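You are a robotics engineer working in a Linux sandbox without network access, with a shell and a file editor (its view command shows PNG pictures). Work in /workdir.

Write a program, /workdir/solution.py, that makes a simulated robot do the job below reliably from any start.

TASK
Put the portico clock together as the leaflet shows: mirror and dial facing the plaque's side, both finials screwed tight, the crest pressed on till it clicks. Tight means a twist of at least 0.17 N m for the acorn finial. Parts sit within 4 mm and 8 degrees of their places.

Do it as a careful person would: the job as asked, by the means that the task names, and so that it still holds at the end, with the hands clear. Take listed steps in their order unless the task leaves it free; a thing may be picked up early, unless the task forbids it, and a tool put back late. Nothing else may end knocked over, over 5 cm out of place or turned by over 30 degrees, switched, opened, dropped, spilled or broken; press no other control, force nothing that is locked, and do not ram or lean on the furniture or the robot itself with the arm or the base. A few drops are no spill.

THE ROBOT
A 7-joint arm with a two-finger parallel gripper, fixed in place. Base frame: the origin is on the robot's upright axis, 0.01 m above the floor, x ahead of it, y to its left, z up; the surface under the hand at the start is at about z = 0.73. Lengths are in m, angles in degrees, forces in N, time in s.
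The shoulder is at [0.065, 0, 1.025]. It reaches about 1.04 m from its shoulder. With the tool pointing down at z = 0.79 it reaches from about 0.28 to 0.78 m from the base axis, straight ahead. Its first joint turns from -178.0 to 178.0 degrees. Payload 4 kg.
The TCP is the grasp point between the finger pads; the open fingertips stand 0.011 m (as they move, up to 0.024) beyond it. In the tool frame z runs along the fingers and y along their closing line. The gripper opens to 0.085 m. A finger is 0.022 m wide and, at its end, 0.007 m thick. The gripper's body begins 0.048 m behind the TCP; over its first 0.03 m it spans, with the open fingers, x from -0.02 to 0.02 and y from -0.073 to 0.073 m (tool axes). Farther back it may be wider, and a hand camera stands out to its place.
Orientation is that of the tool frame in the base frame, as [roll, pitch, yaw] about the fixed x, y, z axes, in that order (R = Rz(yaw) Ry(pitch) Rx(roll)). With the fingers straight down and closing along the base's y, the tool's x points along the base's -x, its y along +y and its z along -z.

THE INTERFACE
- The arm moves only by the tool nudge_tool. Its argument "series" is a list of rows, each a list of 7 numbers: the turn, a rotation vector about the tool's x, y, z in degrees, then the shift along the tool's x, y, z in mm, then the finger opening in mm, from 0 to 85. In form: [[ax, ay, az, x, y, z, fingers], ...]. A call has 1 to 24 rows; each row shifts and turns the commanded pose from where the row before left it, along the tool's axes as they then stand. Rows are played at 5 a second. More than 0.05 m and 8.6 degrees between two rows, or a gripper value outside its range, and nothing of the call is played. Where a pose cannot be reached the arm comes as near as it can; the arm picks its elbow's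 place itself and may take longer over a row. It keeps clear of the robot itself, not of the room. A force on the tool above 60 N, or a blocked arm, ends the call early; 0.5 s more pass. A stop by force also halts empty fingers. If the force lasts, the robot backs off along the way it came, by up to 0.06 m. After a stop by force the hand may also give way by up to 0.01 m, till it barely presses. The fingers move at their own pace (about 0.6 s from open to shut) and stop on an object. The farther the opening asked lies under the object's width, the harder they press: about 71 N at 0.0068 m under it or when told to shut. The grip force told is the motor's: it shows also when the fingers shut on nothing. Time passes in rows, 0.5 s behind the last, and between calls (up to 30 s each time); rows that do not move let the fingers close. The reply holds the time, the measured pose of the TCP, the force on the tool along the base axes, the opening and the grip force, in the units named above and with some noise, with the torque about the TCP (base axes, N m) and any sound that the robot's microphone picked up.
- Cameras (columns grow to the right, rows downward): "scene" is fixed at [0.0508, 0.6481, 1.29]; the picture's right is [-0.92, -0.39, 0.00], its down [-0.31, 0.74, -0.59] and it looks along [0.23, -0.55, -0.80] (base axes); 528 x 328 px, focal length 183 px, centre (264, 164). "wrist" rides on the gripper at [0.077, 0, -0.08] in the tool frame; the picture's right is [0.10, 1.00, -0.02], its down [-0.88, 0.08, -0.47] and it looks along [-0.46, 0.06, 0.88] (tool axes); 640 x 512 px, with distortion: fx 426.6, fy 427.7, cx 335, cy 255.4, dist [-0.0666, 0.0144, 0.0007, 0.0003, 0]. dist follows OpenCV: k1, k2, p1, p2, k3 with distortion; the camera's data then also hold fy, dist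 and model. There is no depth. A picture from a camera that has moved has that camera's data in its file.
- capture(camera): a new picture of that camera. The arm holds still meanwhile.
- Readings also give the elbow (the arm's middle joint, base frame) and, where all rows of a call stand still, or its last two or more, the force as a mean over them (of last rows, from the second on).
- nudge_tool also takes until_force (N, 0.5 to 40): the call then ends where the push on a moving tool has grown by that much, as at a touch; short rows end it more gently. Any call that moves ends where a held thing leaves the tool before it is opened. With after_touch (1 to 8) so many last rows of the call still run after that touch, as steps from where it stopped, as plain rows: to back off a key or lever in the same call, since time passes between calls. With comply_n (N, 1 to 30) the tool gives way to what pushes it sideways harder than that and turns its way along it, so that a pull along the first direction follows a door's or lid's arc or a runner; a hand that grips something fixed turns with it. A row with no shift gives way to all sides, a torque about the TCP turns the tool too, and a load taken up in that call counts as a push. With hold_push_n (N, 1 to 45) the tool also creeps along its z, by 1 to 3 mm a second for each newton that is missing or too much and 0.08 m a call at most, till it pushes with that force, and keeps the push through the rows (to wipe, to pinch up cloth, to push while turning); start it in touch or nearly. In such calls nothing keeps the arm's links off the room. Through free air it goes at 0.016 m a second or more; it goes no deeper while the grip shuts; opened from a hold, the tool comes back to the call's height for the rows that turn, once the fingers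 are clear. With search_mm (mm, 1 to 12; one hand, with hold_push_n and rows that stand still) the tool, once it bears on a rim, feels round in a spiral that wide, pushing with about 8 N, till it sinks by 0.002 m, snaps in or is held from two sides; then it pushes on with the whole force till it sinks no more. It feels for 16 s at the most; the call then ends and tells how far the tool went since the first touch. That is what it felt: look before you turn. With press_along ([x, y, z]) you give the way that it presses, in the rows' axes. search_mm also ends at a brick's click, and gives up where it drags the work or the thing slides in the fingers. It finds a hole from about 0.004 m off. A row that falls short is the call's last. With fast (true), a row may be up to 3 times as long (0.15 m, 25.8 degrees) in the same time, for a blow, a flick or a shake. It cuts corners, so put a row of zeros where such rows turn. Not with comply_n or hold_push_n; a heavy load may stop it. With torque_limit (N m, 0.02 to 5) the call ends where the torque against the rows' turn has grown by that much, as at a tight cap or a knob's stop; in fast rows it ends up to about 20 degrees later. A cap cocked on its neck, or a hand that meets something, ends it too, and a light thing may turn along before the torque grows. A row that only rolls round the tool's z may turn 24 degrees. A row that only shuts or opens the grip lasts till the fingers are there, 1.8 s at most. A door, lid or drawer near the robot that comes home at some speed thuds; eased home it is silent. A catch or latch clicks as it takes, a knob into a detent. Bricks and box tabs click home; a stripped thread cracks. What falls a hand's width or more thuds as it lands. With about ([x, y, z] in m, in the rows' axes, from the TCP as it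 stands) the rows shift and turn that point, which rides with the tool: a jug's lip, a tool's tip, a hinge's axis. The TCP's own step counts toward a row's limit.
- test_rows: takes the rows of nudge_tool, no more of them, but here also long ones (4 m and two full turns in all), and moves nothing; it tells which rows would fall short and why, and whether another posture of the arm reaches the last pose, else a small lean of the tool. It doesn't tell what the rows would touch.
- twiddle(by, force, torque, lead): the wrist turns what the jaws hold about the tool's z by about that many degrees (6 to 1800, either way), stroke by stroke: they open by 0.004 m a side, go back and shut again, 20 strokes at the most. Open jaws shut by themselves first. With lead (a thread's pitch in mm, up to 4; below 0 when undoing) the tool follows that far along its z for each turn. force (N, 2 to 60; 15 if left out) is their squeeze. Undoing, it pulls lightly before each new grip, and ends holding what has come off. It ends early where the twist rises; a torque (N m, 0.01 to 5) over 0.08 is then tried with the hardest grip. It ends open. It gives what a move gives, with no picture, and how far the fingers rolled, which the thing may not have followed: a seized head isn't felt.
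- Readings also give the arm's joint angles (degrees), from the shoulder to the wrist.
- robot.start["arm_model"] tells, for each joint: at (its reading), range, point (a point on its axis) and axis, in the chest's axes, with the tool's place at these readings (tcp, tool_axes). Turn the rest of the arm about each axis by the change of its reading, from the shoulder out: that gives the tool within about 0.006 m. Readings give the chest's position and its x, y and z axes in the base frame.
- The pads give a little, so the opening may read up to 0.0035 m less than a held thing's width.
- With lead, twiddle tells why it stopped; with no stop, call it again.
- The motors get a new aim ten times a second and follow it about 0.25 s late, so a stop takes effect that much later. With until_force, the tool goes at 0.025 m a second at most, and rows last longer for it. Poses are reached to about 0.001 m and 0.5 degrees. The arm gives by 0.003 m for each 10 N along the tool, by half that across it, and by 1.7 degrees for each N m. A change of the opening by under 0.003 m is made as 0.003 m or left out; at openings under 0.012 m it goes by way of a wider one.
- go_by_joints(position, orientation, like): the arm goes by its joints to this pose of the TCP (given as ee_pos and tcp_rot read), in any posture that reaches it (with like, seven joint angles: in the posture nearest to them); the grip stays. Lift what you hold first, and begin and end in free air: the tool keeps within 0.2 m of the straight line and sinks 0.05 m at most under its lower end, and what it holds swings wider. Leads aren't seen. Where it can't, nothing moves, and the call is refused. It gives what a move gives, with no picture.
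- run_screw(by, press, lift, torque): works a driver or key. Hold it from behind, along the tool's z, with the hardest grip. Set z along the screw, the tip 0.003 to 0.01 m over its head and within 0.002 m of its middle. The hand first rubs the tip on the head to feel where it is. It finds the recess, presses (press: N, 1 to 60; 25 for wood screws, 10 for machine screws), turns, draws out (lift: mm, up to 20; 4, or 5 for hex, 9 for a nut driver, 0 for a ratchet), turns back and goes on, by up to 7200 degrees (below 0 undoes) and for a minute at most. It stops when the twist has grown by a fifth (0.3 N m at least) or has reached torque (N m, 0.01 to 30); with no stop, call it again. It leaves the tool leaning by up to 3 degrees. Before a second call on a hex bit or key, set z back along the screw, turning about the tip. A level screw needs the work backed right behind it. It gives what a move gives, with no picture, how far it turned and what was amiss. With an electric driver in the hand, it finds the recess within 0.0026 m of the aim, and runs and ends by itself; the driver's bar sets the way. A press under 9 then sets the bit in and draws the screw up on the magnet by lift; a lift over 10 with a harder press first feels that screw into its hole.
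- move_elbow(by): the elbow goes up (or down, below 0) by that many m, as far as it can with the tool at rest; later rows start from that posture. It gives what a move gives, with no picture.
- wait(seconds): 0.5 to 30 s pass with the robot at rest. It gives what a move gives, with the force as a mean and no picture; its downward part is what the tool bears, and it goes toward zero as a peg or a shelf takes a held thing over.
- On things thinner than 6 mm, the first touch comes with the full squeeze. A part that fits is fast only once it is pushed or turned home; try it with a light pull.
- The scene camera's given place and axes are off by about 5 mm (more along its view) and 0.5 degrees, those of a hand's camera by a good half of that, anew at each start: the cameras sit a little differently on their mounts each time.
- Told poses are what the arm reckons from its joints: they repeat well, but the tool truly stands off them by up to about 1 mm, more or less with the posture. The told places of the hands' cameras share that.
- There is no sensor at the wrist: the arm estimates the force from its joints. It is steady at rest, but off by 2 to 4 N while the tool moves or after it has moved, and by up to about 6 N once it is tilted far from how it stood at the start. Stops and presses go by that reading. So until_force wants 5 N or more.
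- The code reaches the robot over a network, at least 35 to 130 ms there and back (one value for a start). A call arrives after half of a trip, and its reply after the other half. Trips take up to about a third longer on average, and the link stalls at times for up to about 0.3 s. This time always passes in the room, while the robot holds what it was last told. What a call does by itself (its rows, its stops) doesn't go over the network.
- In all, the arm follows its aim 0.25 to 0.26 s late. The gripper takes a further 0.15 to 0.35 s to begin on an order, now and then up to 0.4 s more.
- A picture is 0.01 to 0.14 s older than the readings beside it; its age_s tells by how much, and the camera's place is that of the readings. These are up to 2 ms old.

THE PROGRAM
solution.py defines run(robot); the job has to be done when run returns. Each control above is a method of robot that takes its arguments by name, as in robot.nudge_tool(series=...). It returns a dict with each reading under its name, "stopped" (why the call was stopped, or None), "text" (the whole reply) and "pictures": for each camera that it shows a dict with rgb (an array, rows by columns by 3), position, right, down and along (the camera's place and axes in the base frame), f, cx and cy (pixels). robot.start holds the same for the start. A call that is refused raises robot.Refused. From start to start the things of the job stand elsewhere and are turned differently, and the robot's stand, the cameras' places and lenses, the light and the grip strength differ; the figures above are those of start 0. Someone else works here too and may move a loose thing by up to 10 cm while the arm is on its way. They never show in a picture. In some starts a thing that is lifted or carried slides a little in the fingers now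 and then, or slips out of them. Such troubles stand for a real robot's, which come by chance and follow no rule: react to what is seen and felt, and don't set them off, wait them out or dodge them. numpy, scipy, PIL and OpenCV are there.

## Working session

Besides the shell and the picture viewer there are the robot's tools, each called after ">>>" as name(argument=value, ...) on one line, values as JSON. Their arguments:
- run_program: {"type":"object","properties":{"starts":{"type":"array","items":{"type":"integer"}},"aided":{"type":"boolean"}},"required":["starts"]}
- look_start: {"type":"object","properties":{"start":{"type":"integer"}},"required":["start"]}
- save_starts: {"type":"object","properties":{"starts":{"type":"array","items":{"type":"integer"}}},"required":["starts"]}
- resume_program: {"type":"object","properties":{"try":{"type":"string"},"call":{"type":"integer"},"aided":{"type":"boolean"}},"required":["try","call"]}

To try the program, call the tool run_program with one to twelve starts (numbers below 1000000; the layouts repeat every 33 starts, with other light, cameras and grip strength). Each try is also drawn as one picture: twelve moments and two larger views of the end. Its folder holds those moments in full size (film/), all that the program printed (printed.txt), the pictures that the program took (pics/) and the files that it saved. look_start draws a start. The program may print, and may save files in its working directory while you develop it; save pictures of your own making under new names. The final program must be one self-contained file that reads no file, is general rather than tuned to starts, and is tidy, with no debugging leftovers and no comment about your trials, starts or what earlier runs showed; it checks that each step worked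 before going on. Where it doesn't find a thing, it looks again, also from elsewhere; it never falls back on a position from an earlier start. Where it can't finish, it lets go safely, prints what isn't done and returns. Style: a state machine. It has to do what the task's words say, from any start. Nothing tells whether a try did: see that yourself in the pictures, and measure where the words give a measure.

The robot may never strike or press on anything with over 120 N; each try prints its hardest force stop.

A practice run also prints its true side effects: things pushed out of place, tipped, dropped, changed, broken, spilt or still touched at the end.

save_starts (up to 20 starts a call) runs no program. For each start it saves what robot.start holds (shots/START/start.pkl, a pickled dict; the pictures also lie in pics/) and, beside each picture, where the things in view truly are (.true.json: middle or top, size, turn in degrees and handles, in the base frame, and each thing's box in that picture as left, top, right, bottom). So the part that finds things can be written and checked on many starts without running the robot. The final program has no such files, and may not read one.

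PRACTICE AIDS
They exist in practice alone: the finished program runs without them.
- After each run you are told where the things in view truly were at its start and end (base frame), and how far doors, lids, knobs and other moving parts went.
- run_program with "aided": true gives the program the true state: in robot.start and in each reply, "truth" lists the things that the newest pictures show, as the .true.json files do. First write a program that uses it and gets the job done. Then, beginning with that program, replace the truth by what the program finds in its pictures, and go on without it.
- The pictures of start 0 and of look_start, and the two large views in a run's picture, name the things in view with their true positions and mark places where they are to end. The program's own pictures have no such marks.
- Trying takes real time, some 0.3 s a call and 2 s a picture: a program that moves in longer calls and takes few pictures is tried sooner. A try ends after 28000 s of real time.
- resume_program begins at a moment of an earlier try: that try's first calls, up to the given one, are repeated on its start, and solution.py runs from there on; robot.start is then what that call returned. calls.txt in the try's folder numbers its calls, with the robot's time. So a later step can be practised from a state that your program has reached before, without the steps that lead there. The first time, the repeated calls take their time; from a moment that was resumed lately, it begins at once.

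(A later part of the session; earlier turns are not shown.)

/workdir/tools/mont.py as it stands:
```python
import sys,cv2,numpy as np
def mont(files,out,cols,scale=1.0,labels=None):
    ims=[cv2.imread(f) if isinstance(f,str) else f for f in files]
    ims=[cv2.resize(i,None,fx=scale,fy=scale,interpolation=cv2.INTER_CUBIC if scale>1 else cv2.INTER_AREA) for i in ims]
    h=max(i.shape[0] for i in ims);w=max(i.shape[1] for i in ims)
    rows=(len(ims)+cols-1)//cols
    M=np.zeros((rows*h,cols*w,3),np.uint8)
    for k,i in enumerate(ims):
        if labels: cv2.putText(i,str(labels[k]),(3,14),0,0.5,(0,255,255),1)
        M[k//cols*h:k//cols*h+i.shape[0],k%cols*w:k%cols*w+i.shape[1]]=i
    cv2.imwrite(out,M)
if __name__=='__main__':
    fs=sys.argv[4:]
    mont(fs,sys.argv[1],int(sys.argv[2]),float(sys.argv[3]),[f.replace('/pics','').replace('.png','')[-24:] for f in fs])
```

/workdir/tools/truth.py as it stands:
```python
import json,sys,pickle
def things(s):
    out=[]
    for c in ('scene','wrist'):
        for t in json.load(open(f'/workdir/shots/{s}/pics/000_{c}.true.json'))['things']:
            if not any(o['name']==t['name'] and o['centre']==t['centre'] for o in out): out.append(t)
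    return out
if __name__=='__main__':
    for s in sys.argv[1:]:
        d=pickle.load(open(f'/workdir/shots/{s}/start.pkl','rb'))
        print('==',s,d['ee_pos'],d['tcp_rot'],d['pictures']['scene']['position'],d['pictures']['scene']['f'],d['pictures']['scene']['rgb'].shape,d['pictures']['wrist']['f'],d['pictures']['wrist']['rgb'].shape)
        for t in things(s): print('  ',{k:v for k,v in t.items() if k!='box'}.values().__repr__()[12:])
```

View /workdir/view/a.png

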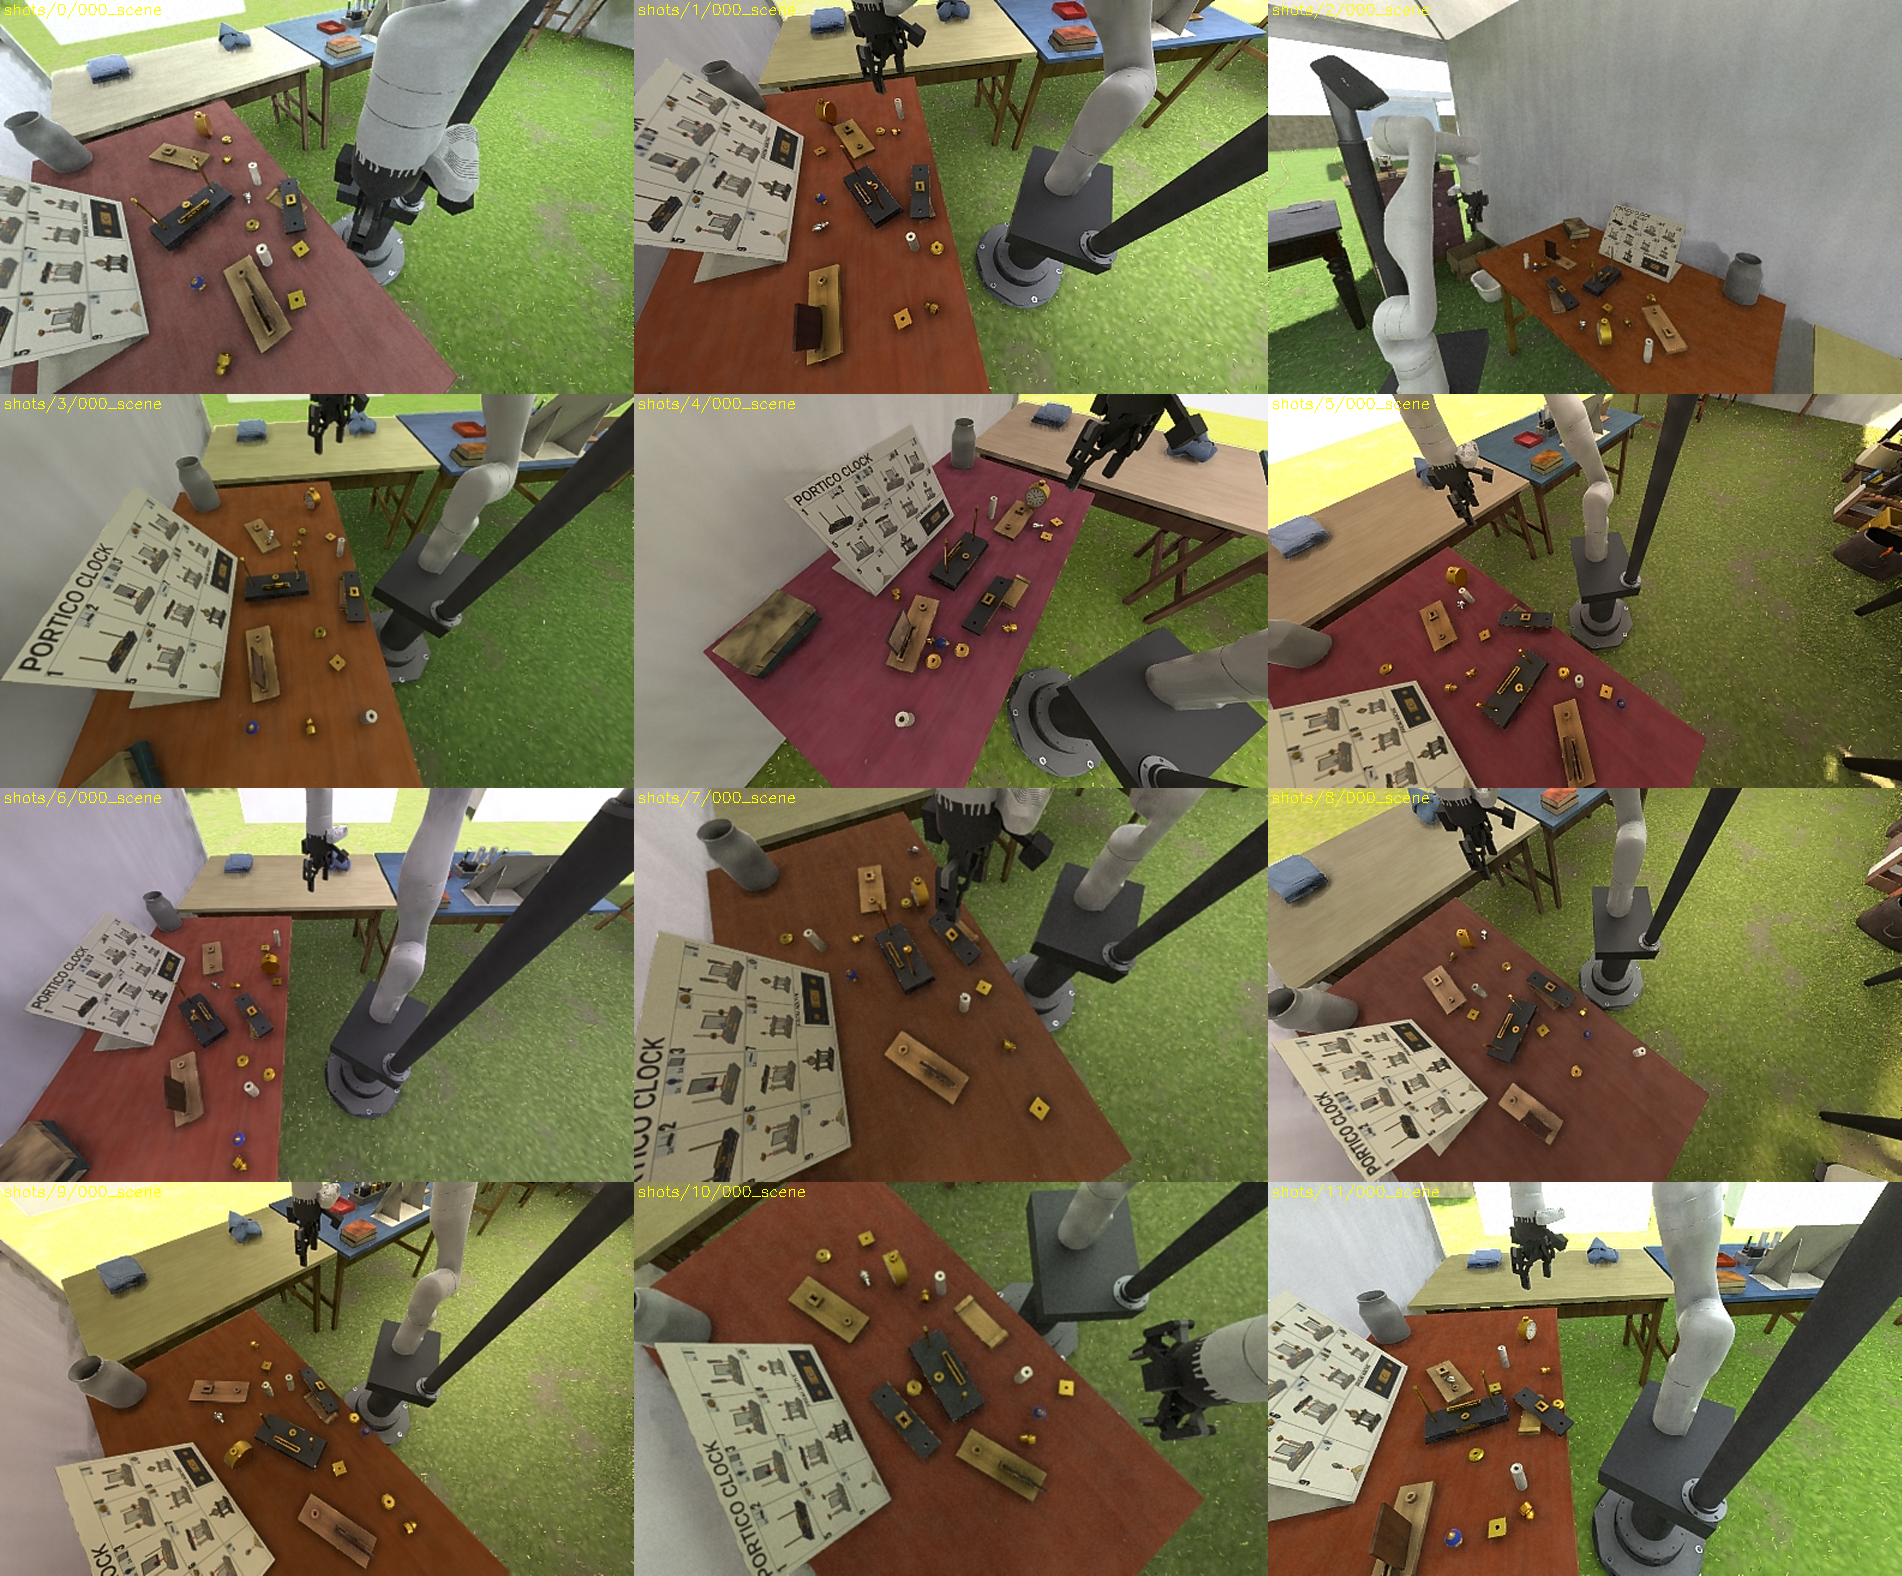

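View /workdir/view/b.png

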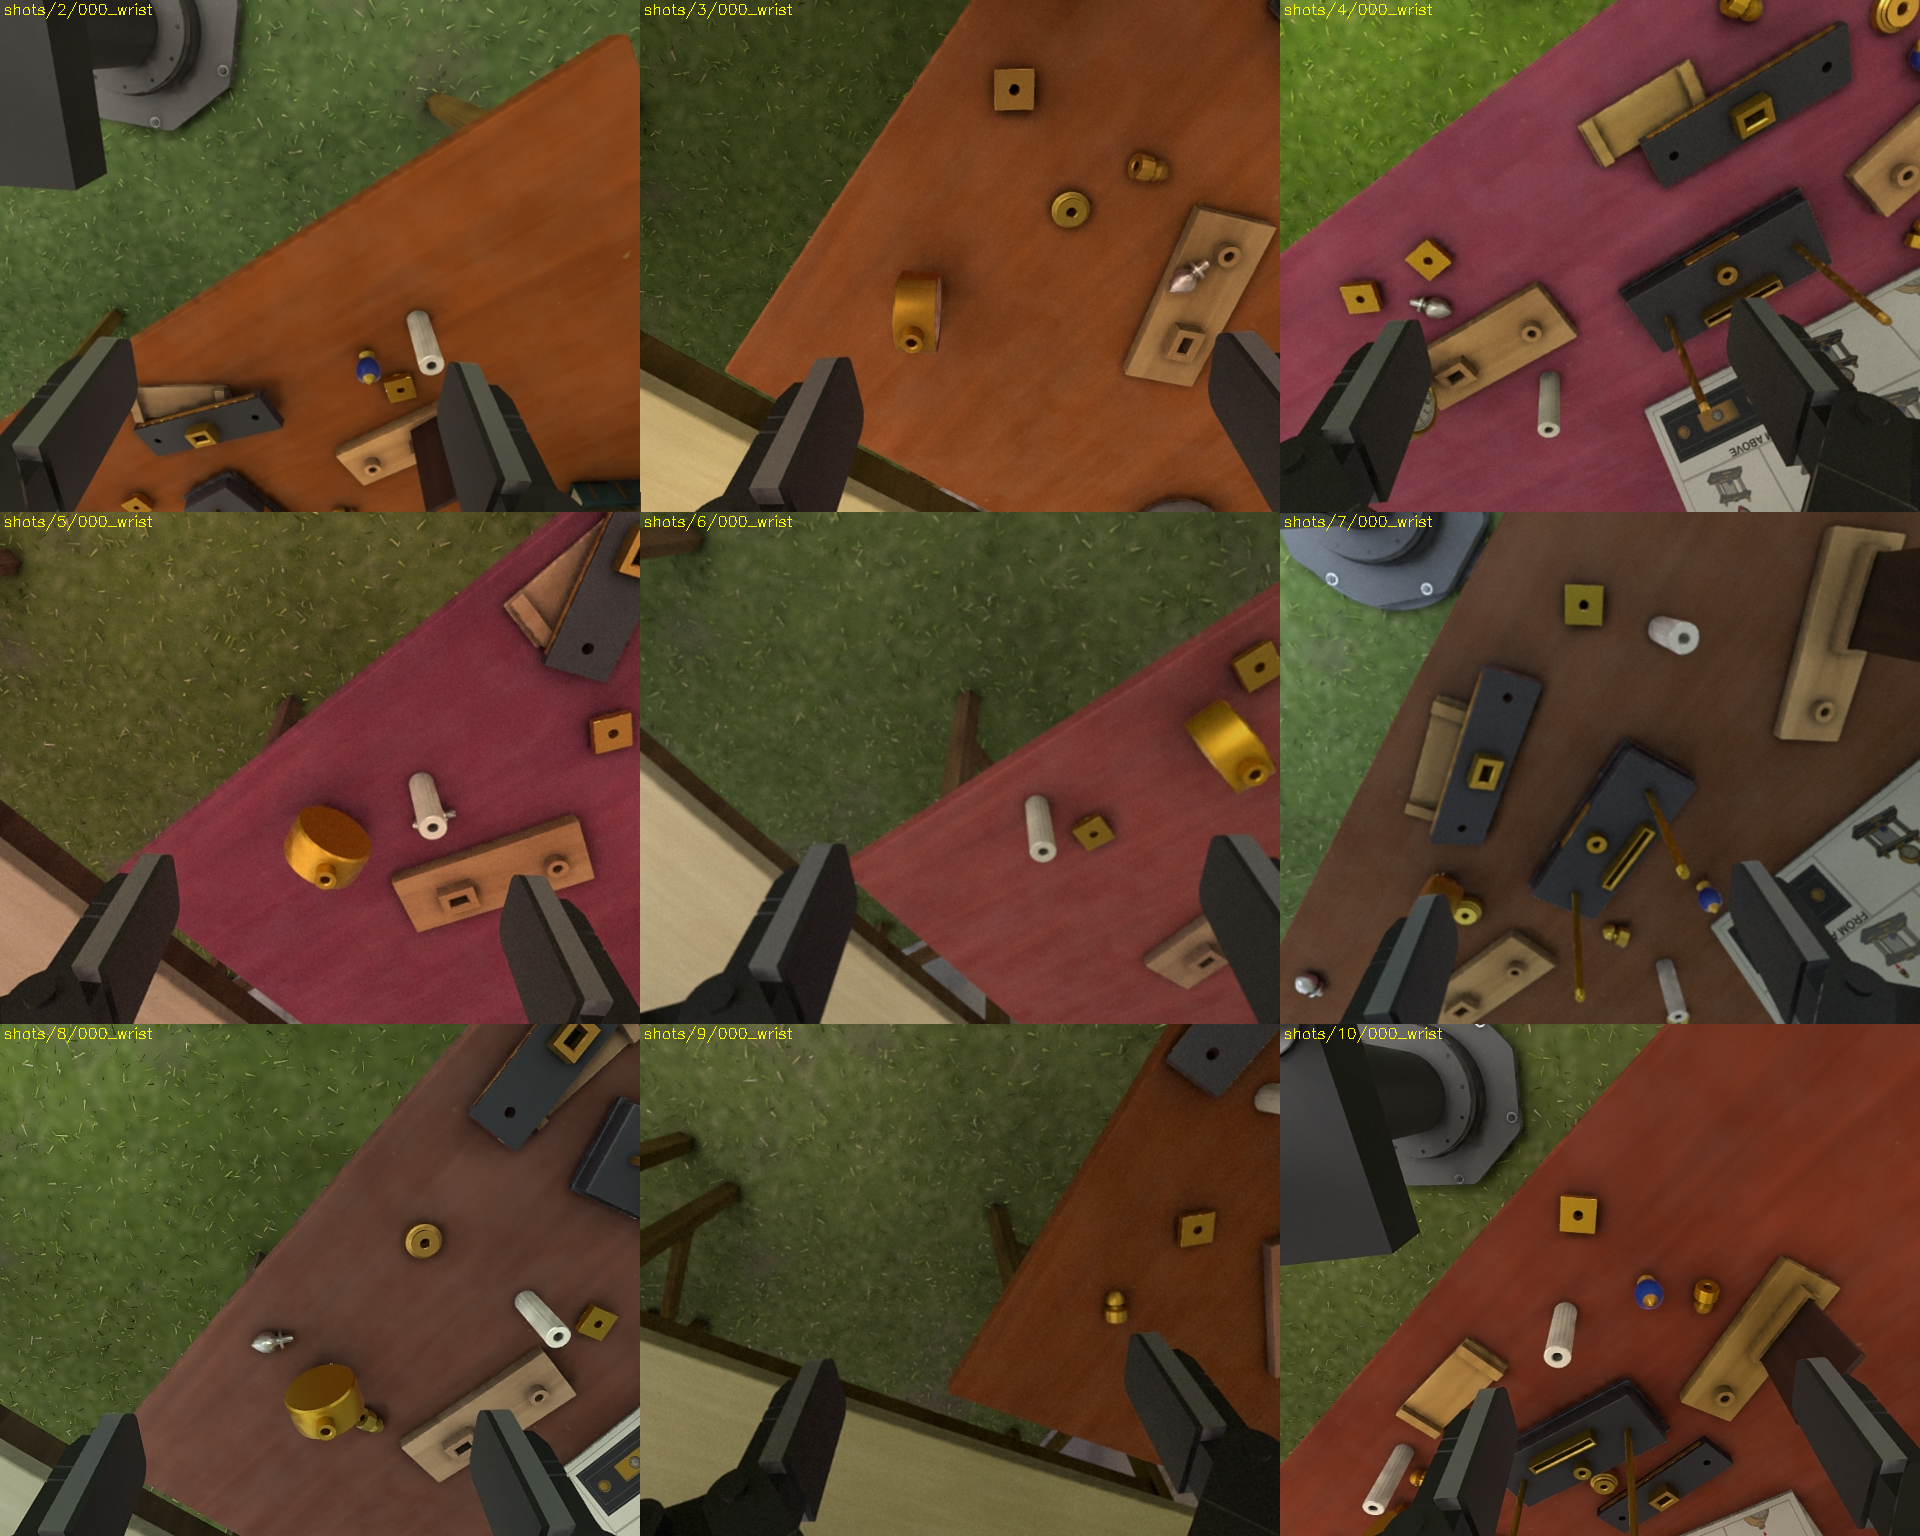

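```bash
cd /workdir; cat > tools/lay.py <<'E'
import sys;sys.path.insert(0,'tools')
from truth import things
import numpy as np,cv2,os
short={'clock plinth':'PL','round column base':'b','alabaster column':'C','square capital':'q','clock bridge':'BR','clock mirror':'M','blue urn':'U','clock drum':'D','acorn finial':'f','pine cone crest':'cr','mirror holder':'mh','bridge rest':'rest','movement holder':'dh'}
ims=[]
for s in range(33):
    T=things(s)
    line=f'{s}: '
    for t in T:
        n=short[t['name']];c=t['centre'];r=np.hypot(c[0],c[1])
        z0=T[0]['foot_top_z'][0]
        if n=='PL': line+=f"PL({c[0]},{c[1]}) r{r:.2f} yaw{t['yaw']:.0f} s{t['size'][0]} z{z0}|"
        elif n in('mh','rest','dh'): pass
        else:
            odd=(t['tilt']!={'f':102,'cr':83}.get(n,0)) or r>0.78 or (n in'bCqUD' and t['foot_top_z'][0]-z0>0.003) or (n in('f','cr') and c[2]-z0>0.014) or n=='BR'
            if odd: line+=f" {n}[r{r:.2f} t{t['tilt']} z{(c[2] if n in('f','cr','BR') else t['foot_top_z'][0])-z0:.3f}]"
    print(line,len(T))
    im=np.full((330,330,3),255,np.uint8)
    P=lambda x,y:(int((x+0.15)*280),int(330-(y+0.25)*280))
    cv2.circle(im,P(0,0),4,(0,0,0),-1);cv2.circle(im,P(0,0),int(.78*280),(200,200,200),1)
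    for t in T:
        c=t['centre'];a=np.radians(t['yaw']);R=np.array([[np.cos(a),-np.sin(a)],[np.sin(a),np.cos(a)]])
        pts=[P(*(np.array(c[:2])+R@np.array([i*t['size'][0]/2,j*t['size'][1]/2]))) for i,j in((1,1),(1,-1),(-1,-1),(-1,1))]
        n=short[t['name']]
        cv2.polylines(im,[np.array(pts)],True,(0,0,255) if n in('f','cr') else (0,0,0),1)
        cv2.putText(im,n,(pts[0][0]+2,pts[0][1]),0,0.35,(255,0,0),1)
    cv2.putText(im,str(s),(3,15),0,0.5,(0,0,0),1);ims.append(im)
from mont import mont
mont(ims,'view/lay.png',6)
E
python3 tools/lay.py
```

```text
0: PL(0.515,0.468) r0.70 yaw76 s0.221 z0.73| BR[r0.42 t6 z0.026] 16
1: PL(0.56,0.252) r0.61 yaw-29 s0.201 z0.735| q[r0.83 t0 z0.000] BR[r0.47 t0 z0.026] D[r0.87 t0 z0.000] 16
2: PL(0.628,0.391) r0.74 yaw-138 s0.202 z0.746| b[r0.84 t0 z0.000] BR[r0.55 t7 z0.024] f[r0.79 t102 z0.010] 13
3: PL(0.397,0.434) r0.59 yaw48 s0.2 z0.748| BR[r0.36 t0 z0.026] cr[r0.65 t83 z0.024] 16
4: PL(0.613,0.271) r0.67 yaw-59 s0.225 z0.737| BR[r0.51 t16 z0.022] U[r0.60 t80 z-0.012] D[r0.72 t0 z0.017] 16
5: PL(0.415,0.511) r0.66 yaw-131 s0.213 z0.749| b[r0.92 t0 z0.000] BR[r0.48 t0 z0.027] f[r0.78 t102 z0.010] 16
6: PL(0.609,0.386) r0.72 yaw164 s0.219 z0.74| BR[r0.54 t0 z0.027] 13
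7: PL(0.474,0.42) r0.63 yaw-35 s0.204 z0.73| b[r0.96 t0 z0.000] C[r0.86 t0 z0.000] BR[r0.49 t24 z0.023] 16
8: PL(0.45,0.513) r0.68 yaw-111 s0.204 z0.732| BR[r0.50 t0 z0.026] M[r0.85 t0 z0.015] 15
9: PL(0.353,0.517) r0.63 yaw-7 s0.222 z0.736| BR[r0.45 t23 z0.024] cr[r0.81 t83 z0.010] 14
10: PL(0.411,0.36) r0.55 yaw118 s0.205 z0.75| BR[r0.68 t0 z0.013] 16
11: PL(0.527,0.258) r0.59 yaw-129 s0.202 z0.736| BR[r0.40 t5 z0.021] cr[r0.70 t83 z0.025] 16
12: PL(0.378,0.367) r0.53 yaw-45 s0.222 z0.736| q[r0.82 t0 z0.000] BR[r0.36 t0 z0.027] D[r0.69 t0 z0.016] 15
13: PL(0.569,0.283) r0.64 yaw138 s0.218 z0.735| q[r0.81 t0 z0.000] C[r0.79 t0 z0.000] BR[r0.40 t8 z0.028] 16
14: PL(0.395,0.433) r0.59 yaw-52 s0.21 z0.733| BR[r0.46 t7 z0.025] 14
15: PL(0.313,0.537) r0.62 yaw62 s0.2 z0.743| BR[r0.35 t24 z0.022] 13
16: PL(0.508,0.311) r0.60 yaw-63 s0.207 z0.747| BR[r0.49 t0 z0.028] f[r0.80 t102 z0.011] 16
17: PL(0.562,0.473) r0.73 yaw136 s0.214 z0.741| C[r0.82 t0 z0.000] q[r0.85 t0 z0.000] BR[r0.58 t0 z0.013] U[r0.52 t99 z-0.005] 15
18: PL(0.47,0.402) r0.62 yaw-67 s0.2 z0.733| C[r0.79 t0 z0.000] BR[r0.39 t6 z0.024] D[r0.68 t0 z0.014] 16
19: PL(0.61,0.334) r0.70 yaw-1 s0.221 z0.741| b[r0.84 t0 z0.000] C[r0.85 t0 z0.000] BR[r0.46 t0 z0.028] cr[r0.79 t83 z0.010] 16
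20: PL(0.309,0.452) r0.55 yaw-22 s0.206 z0.745| BR[r0.39 t6 z0.023] 15
21: PL(0.375,0.531) r0.65 yaw-120 s0.207 z0.75| BR[r0.43 t0 z0.027] 15
22: PL(0.564,0.331) r0.65 yaw61 s0.21 z0.734| BR[r0.47 t14 z0.024] D[r0.83 t0 z0.000] 11
23: PL(0.472,0.374) r0.60 yaw-26 s0.203 z0.732| BR[r0.48 t0 z0.012] M[r0.80 t0 z0.015] D[r0.84 t0 z0.000] f[r0.82 t102 z0.010] 15
24: PL(0.513,0.346) r0.62 yaw-162 s0.21 z0.737| BR[r0.44 t0 z0.027] 16
25: PL(0.51,0.351) r0.62 yaw26 s0.201 z0.738| q[r0.80 t0 z0.000] BR[r0.42 t0 z0.027] D[r0.75 t90 z0.000] 16
26: PL(0.303,0.502) r0.59 yaw-68 s0.205 z0.749| BR[r0.43 t0 z0.026] f[r0.84 t102 z0.010] 16
27: PL(0.343,0.502) r0.61 yaw-52 s0.214 z0.743| BR[r0.54 t0 z0.013] 16
28: PL(0.357,0.445) r0.57 yaw138 s0.201 z0.737| C[r0.80 t0 z0.000] BR[r0.44 t0 z0.027] M[r0.82 t0 z0.014] D[r0.71 t0 z0.014] 15
29: PL(0.563,0.323) r0.65 yaw115 s0.202 z0.737| BR[r0.54 t7 z0.024] D[r0.78 t0 z0.000] 16
30: PL(0.378,0.548) r0.67 yaw134 s0.222 z0.736| BR[r0.39 t0 z0.027] D[r0.70 t0 z0.017] 15
31: PL(0.419,0.349) r0.55 yaw-64 s0.207 z0.735| q[r0.81 t0 z0.000] BR[r0.42 t0 z0.027] 14
32: PL(0.529,0.489) r0.72 yaw-41 s0.21 z0.734| C[r0.87 t0 z0.000] b[r0.80 t0 z0.000] BR[r0.63 t0 z0.013] M[r0.79 t0 z0.016] D[r0.88 t0 z0.000] 15
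```

View /workdir/view/lay.png

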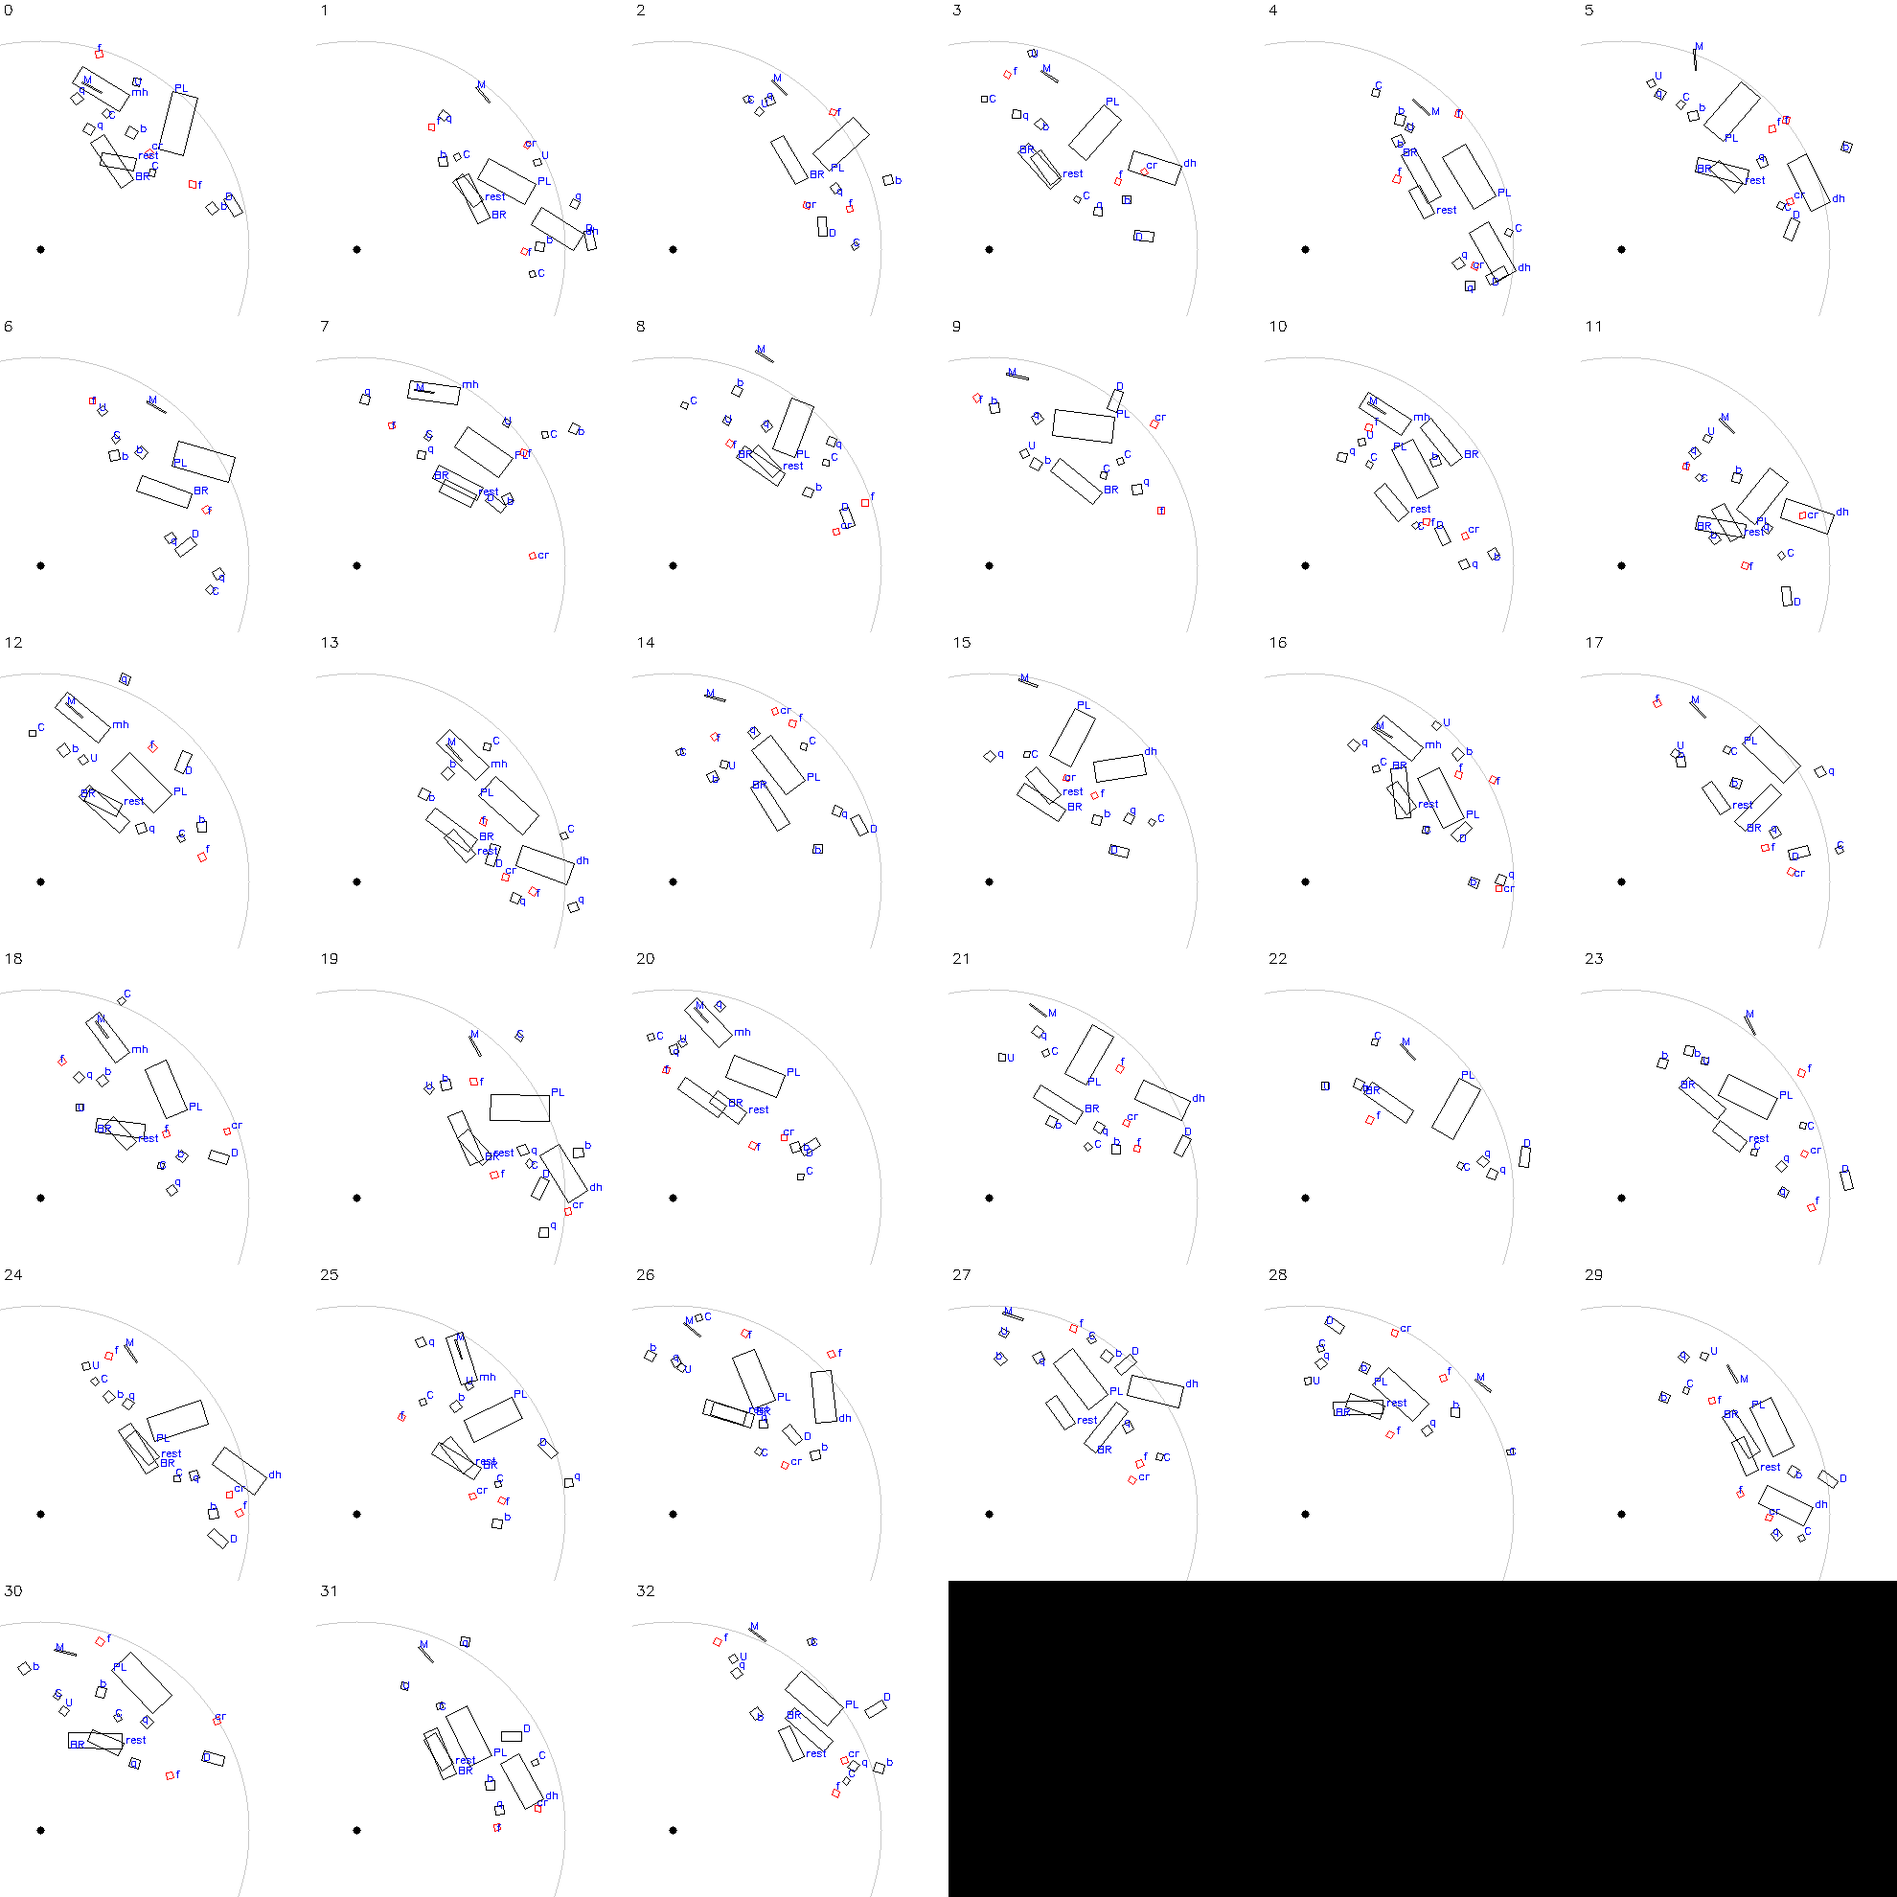

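```bash
cd /workdir; mkdir -p dev; cat > dev/x0.py <<'E'
import numpy as np, time, os, sys, pickle
from scipy.spatial.transform import Rotation as Rot
def unit(v): v=np.asarray(v,float); return v/np.linalg.norm(v)
def pose(r): return np.array(r['ee_pos'],float), Rot.from_euler('xyz',r['tcp_rot'],degrees=True).as_matrix()
class X:
    def __init__(s,robot):
        s.r=robot; s.last=robot.start; s.open=85
        p,R=pose(s.last); w=robot.start['pictures'].get('wrist') or robot.capture(camera='wrist')['pictures']['wrist']
        s.cp=R.T@(w['position']-p); s.cR=R.T@np.array([w['right'],w['down'],w['along']]).T
    def go(s,p,R):
        s.last=s.r.go_by_joints(position=list(map(float,p)),orientation=Rot.from_matrix(R).as_euler('xyz',degrees=True).tolist()); return s.last
    def campose(s,target,az,el,d,flip=False):
        a,e=np.radians([az,el]); al=np.array([np.cos(a)*np.cos(e),np.sin(a)*np.cos(e),-np.sin(e)])
        right=np.array([-np.sin(a),np.cos(a),0])*(-1 if flip else 1); C=np.array([right,np.cross(al,right),al]).T
        R=C@s.cR.T; return np.array(target)-d*al-R@s.cp,R
    def move(s,p,R,step=45,**k):
        p0,R0=pose(s.last); rv=Rot.from_matrix(R0.T@R).as_rotvec(degrees=True)
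        n=int(max(np.linalg.norm(p-p0)*1000/step,np.linalg.norm(rv)/8,0)+1); rows=[]; Rc=R0
        for i in range(n):
            rows.append([*map(float,rv/n),*map(float,Rc.T@(p-p0)*1000/n),s.open]); Rc=Rc@Rot.from_rotvec(rv/n,degrees=True).as_matrix()
        for i in range(0,n,24): s.last=s.r.nudge_tool(series=rows[i:i+24],**k)
        return s.last
E
cat dev/x0.py > solution.py; cat >> solution.py <<'E'
def run(robot):
    print(os.getcwd(),os.listdir('.'),os.path.exists('/workdir/dev'),os.cpu_count())
    print([m for m in dir(robot) if not m.startswith('_')])
    x=X(robot); print(x.cp,x.cR)
    print(robot.start.get('truth'))
    for tgt,az,el,d,fl in [((0.86,0.42,0.86),30,35,0.45,True),((0.9,0.36,0.9),30,25,0.27,True),((0.81,0.50,0.9),30,25,0.27,True),((0.86,0.33,0.8),30,40,0.27,True),((0.78,0.48,0.8),30,40,0.27,True)]:
        p,R=x.campose(tgt,az,el,d,fl)
        try:
            t=time.time(); r=x.go(p,R); print(r['text'],time.time()-t)
        except robot.Refused as e: print('refused',e); continue
        t=time.time(); r=robot.capture(camera='wrist'); print(r.keys(),time.time()-t)
        break
    r=robot.nudge_tool(series=[[0,0,0,0,0,-10,85]]); print(r['text'],r['pictures'].keys(), r.keys())
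    r=robot.test_rows(series=[[0,0,0,0,0,-10,85],[0,0,0,800,0,0,85]]); print(r)
    t=time.time(); a=np.random.rand(1000,1000).astype('f'); 
    for i in range(10): a@a
    print(time.time()-t)
E
```

```text
(no output)
```

>>> run_program(starts=[4], aided=true)

```text
start 4: the program ran to its end; ended at 9 s after 4 calls; force stops 0; side effects: none; picture: runs/004_start4/film.png
truly, at the start (base frame, m): clock plinth middle [0.613, 0.271, 0.824], turned -59.0 degrees; round column base middle [0.355, 0.481, 0.745], turned 75.0 degrees; alabaster column middle [0.264, 0.581, 0.779], turned 73.0 degrees; square capital middle [0.573, -0.054, 0.745], turned 37.0 degrees; round column base middle [0.349, 0.404, 0.745], turned -159.0 degrees; alabaster column middle [0.761, 0.061, 0.779], turned -24.0 degrees; square capital middle [0.616, -0.136, 0.745], turned -178.0 degrees; clock bridge middle [0.434, 0.272, 0.759], turned 119.0 degrees; clock mirror middle [0.433, 0.529, 0.81], turned -43.0 degrees; blue urn middle [0.392, 0.451, 0.749], turned 154.0 degrees; clock drum middle [0.716, -0.098, 0.809], turned -149.0 degrees; acorn finial middle [0.574, 0.504, 0.748], turned 166.0 degrees; acorn finial middle [0.344, 0.261, 0.748], turned 70.0 degrees; pine cone crest middle [0.634, -0.064, 0.748], turned 161.0 degrees; bridge rest middle [0.435, 0.175, 0.744], turned -62.0 degrees; movement holder middle [0.701, -0.011, 0.753], turned -60.0 degrees
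truly, at the end (base frame, m): clock plinth middle [0.613, 0.271, 0.824], turned -59.0 degrees; round column base middle [0.355, 0.481, 0.745], turned 75.0 degrees; alabaster column middle [0.264, 0.581, 0.779], turned 73.0 degrees; square capital middle [0.573, -0.054, 0.745], turned 37.0 degrees; round column base middle [0.349, 0.404, 0.745], turned -159.0 degrees; alabaster column middle [0.761, 0.061, 0.779], turned -24.0 degrees; square capital middle [0.616, -0.136, 0.745], turned -178.0 degrees; clock bridge middle [0.434, 0.272, 0.759], turned 119.0 degrees; clock mirror middle [0.433, 0.529, 0.81], turned -43.0 degrees; blue urn middle [0.392, 0.451, 0.749], turned 154.0 degrees; acorn finial middle [0.574, 0.504, 0.748], turned 166.0 degrees; acorn finial middle [0.344, 0.261, 0.748], turned 70.0 degrees; pine cone crest middle [0.634, -0.064, 0.748], turned 161.0 degrees; leaflet middle [0.802, 0.425, 0.874], turned -59.0 degrees; bridge rest middle [0.435, 0.175, 0.744], turned -62.0 degrees; mirror holder middle [0.45, 0.494, 0.756], turned -42.0 degrees
end (1 is at the shoulder); short by 0.217 m and 0.0 degrees; no clear posture reaches the last pose from here)', 'truth': [{'name': 'clock plinth', 'centre': [0.613, 0.271, 0.824], 'size': [0.225, 0.098, 0.173], 'yaw': -59.0, 'tilt': 0, 'foot_top_z': [0.737, 0.91]}, {'name': 'round column base', 'centre': [0.355, 0.481, 0.745], 'size': [0.038, 0.036, 0.017], 'yaw': 75.0, 'tilt': 0, 'foot_top_z': [0.737, 0.754]}, {'name': 'alabaster column', 'centre': [0.264, 0.581, 0.779], 'size': [0.025, 0.024, 0.083], 'yaw': 73.0, 'tilt': 0, 'foot_top_z': [0.737, 0.82]}, {'name': 'square capital', 'centre': [0.573, -0.054, 0.745], 'size': [0.034, 0.034, 0.017], 'yaw': 37.0, 'tilt': 0, 'foot_top_z': [0.737, 0.754]}, {'name':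 'round column base', 'centre': [0.349, 0.404, 0.745], 'size': [0.038, 0.036, 0.017], 'yaw': -159.0, 'tilt': 0, 'foot_top_z': [0.737, 0.754]}, {'name': 'alabaster column', 'centre': [0.761, 0.061, 0.779], 'size': [0.025, 0.024, 0.083], 'yaw': -24.0, 'tilt': 0, 'foot_top_z': [0.737, 0.82]}, {'name': 'square capital', 'centre': [0.616, -0.136, 0.745], 'size': [0.034, 0.034, 0.017], 'yaw': -178.0, 'tilt': 0, 'foot_top_z': [0.737, 0.754]}, {'name': 'clock bridge', 'centre': [0.434, 0.272, 0.759], 'size': [0.204, 0.058, 0.028], 'yaw': 119.0, 'tilt': 16, 'foot_top_z': [0.737, 0.781]}, {'name': 'clock mirror', 'centre': [0.433, 0.529, 0.81], 'size': [0.083, 0.006, 0.113], 'yaw': -43.0, 'tilt': 0, 'foot_top_z': [0.754, 0.866]}, {'name': 'blue urn', 'centre': [0.392, 0.451, 0.749], 'size': [0.028, 0.027, 0.059], 'yaw': 154.0, 'tilt': 80, 'foot_top_z': [0.725, 0.774]}, {'name': 'clock drum', 'centre': [0.716, -0.098, 0.809], 'size': [0.079, 0.038, 0.112], 'yaw': -149.0, 'tilt': 0, 'foot_top_z': [0.754, 0.865]}, {'name': 'acorn finial', 'centre': [0.574, 0.504, 0.748], 'size': [0.025, 0.025, 0.038], 'yaw': 166.0, 'tilt': 102, 'foot_top_z': [0.732, 0.764]}, {'name': 'acorn finial', 'centre': [0.344, 0.261, 0.748], 'size': [0.025, 0.025, 0.038], 'yaw': 70.0, 'tilt': 102, 'foot_top_z': [0.732, 0.764]}, {'name': 'pine cone crest', 'centre': [0.634, -0.064, 0.748], 'size': [0.024, 0.023, 0.046], 'yaw': 161.0, 'tilt': 83, 'foot_top_z': [0.734, 0.762]}, {'name': 'leaflet', 'centre': [0.802, 0.425, 0.874], 'size': [0.434, 0.199, 0.274], 'yaw': -59.0, 'tilt': 0, 'foot_top_z': [0.737, 1.011]}, {'name': 'bridge rest', 'centre': [0.435, 0.175, 0.744], 'size': [0.121, 0.046, 0.014], 'yaw': -62.0, 'tilt': 0, 'foot_top_z': [0.737, 0.751]}], 'pictures': {}}
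0.14394354820251465
```

```bash
cd /workdir; ls -R runs/004_start4; cut -c1-700 runs/004_start4/printed.txt; cat runs/004_start4/calls.txt
```

```text
runs/004_start4:
calls.txt
film
film.png
pics
printed.txt
solution.py

runs/004_start4/film:
00_0s.png
01_0s.png
02_0s.png
03_8s.png
04_8s.png
05_8s.png
06_8s.png
07_8s.png
08_8s.png
09_9s.png
10_9s.png
11_9s.png

runs/004_start4/pics:
000_scene.json
000_scene.png
000_wrist.json
000_wrist.png
003_wrist.json
003_wrist.png
/workdir/runs/004_start4 ['.link', 'solution.py', 'printed.txt', 'pics'] True 2
['Refused', 'start']
[ 0.0746437  -0.0035     -0.08226985] [[-0.02495737 -0.8989436  -0.43726647]
 [ 0.9964     -0.0582      0.0626    ]
 [-0.08174368 -0.43416961  0.89713819]]
[{'name': 'clock plinth', 'centre': [0.613, 0.271, 0.824], 'size': [0.225, 0.098, 0.173], 'yaw': -59.0, 'tilt': 0, 'foot_top_z': [0.737, 0.91]}, {'name': 'round column base', 'centre': [0.355, 0.481, 0.745], 'size': [0.038, 0.036, 0.017], 'yaw': 75.0, 'tilt': 0, 'foot_top_z': [0.737, 0.754]}, {'name': 'alabaster column', 'centre': [0.264, 0.581, 0.779], 'size': [0.025, 0.024, 0.083], 'yaw': 73.0, 'tilt': 0, 'foot_top_z': [0.737, 0.82]}, {'name': 'square capital', 'centre': [0.573, -0.054, 0.745], 'size': [0.034, 0.034, 0.017], 'yaw': 37.0, 'tilt': 0, 'foot_top_z': [0.737, 0.754]}, {'name': 'round column base', 'centre': [0.349, 0.404, 0.745], 'size': [0.038, 0.036, 0.017], 'yaw': -159.0, 'ti
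time_s: 8.0
ee_pos: [0.6004, 0.2714, 1.0316]
tcp_rot: [176.0, -80.8, 38.7]
contact_force: [3.7, 2.8, -5.4]
moment: [0.33, -0.45, 0.23]
grip_width: 0.0853
grasp_force: 0.0
joint angles: [-19.3, 46.3, -54.5, 131.5, 2.8, -59.6, 36.3]
elbow: [0.3411, -0.1068, 1.3191]
chest position: [0.0, -0.0001, 1.0246]
chest axes: [[1.0, 0.0, 0.0], [0.0, 1.0, 0.0], [0.0, 0.0, 1.0]] 4.116378545761108
dict_keys(['stopped', 'text', 'taken', 'truth', 'pictures']) 0.7523021697998047
time_s: 8.9
ee_pos: [0.5918, 0.2658, 1.0333]
tcp_rot: [176.0, -80.8, 38.7]
contact_force: [3.4, 4.5, -4.9]
moment: [0.26, -0.45, 0.03]
grip_width: 0.0853
grasp_force: 0.0
joint angles: [-20.2, 45.5, -54.9, 133.2, 3.0, -60.4, 35.9]
elbow: [0.336, -0.11, 1.3232]
joints allow a turn about the tool's z of: [340.0, -350.0]
chest position: [0.0, -0.0001, 1.0246]
chest axes: [[1.0, 0.0, 0.0], [0.0, 1.0, 0.0], [0.0, 0.0, 1.0]] dict_keys([]) dict_keys(['stopped', 'text', 'time_s', 'ee_pos', 'tcp_rot', 'contact_force', 'moment', 'grip_width', 'grasp_force', 'joint angles', 'elbow', "joints allow a turn about the tool's z of", 'chest position', 'chest axes', 'truth', 'pictures'])
{'stopped': None, 'text': 'would fall short: row 2 (row 2: joint 4 at its end (1 is at the shoulder); short by 0.217 m and 0.0 degrees; no clear posture reaches the last pose from here)', 'would fall short': 'row 2 (row 2: joint 4 at its end (1 is at the shoulder); short by 0.217 m and 0.0 degrees; no clear posture reaches the last pose from here)', 'truth': [{'name': 'clock plinth', 'centre': [0.613, 0.271, 0.824], 'size': [0.225, 0.098, 0.173], 'yaw': -59.0, 'tilt': 0, 'foot_top_z': [0.737, 0.91]}, {'name': 'round column base', 'centre': [0.355, 0.481, 0.745], 'size': [0.038, 0.036, 0.017], 'yaw': 75.0, 'tilt': 0, 'foot_top_z': [0.737, 0.754]}, {'name':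 'alabaster column', 'centre': [0.264
0.14394354820251465
1 8.0 s go_by_joints
2 8.1 s capture
3 8.9 s nudge_tool
4 9.0 s test_rows
```

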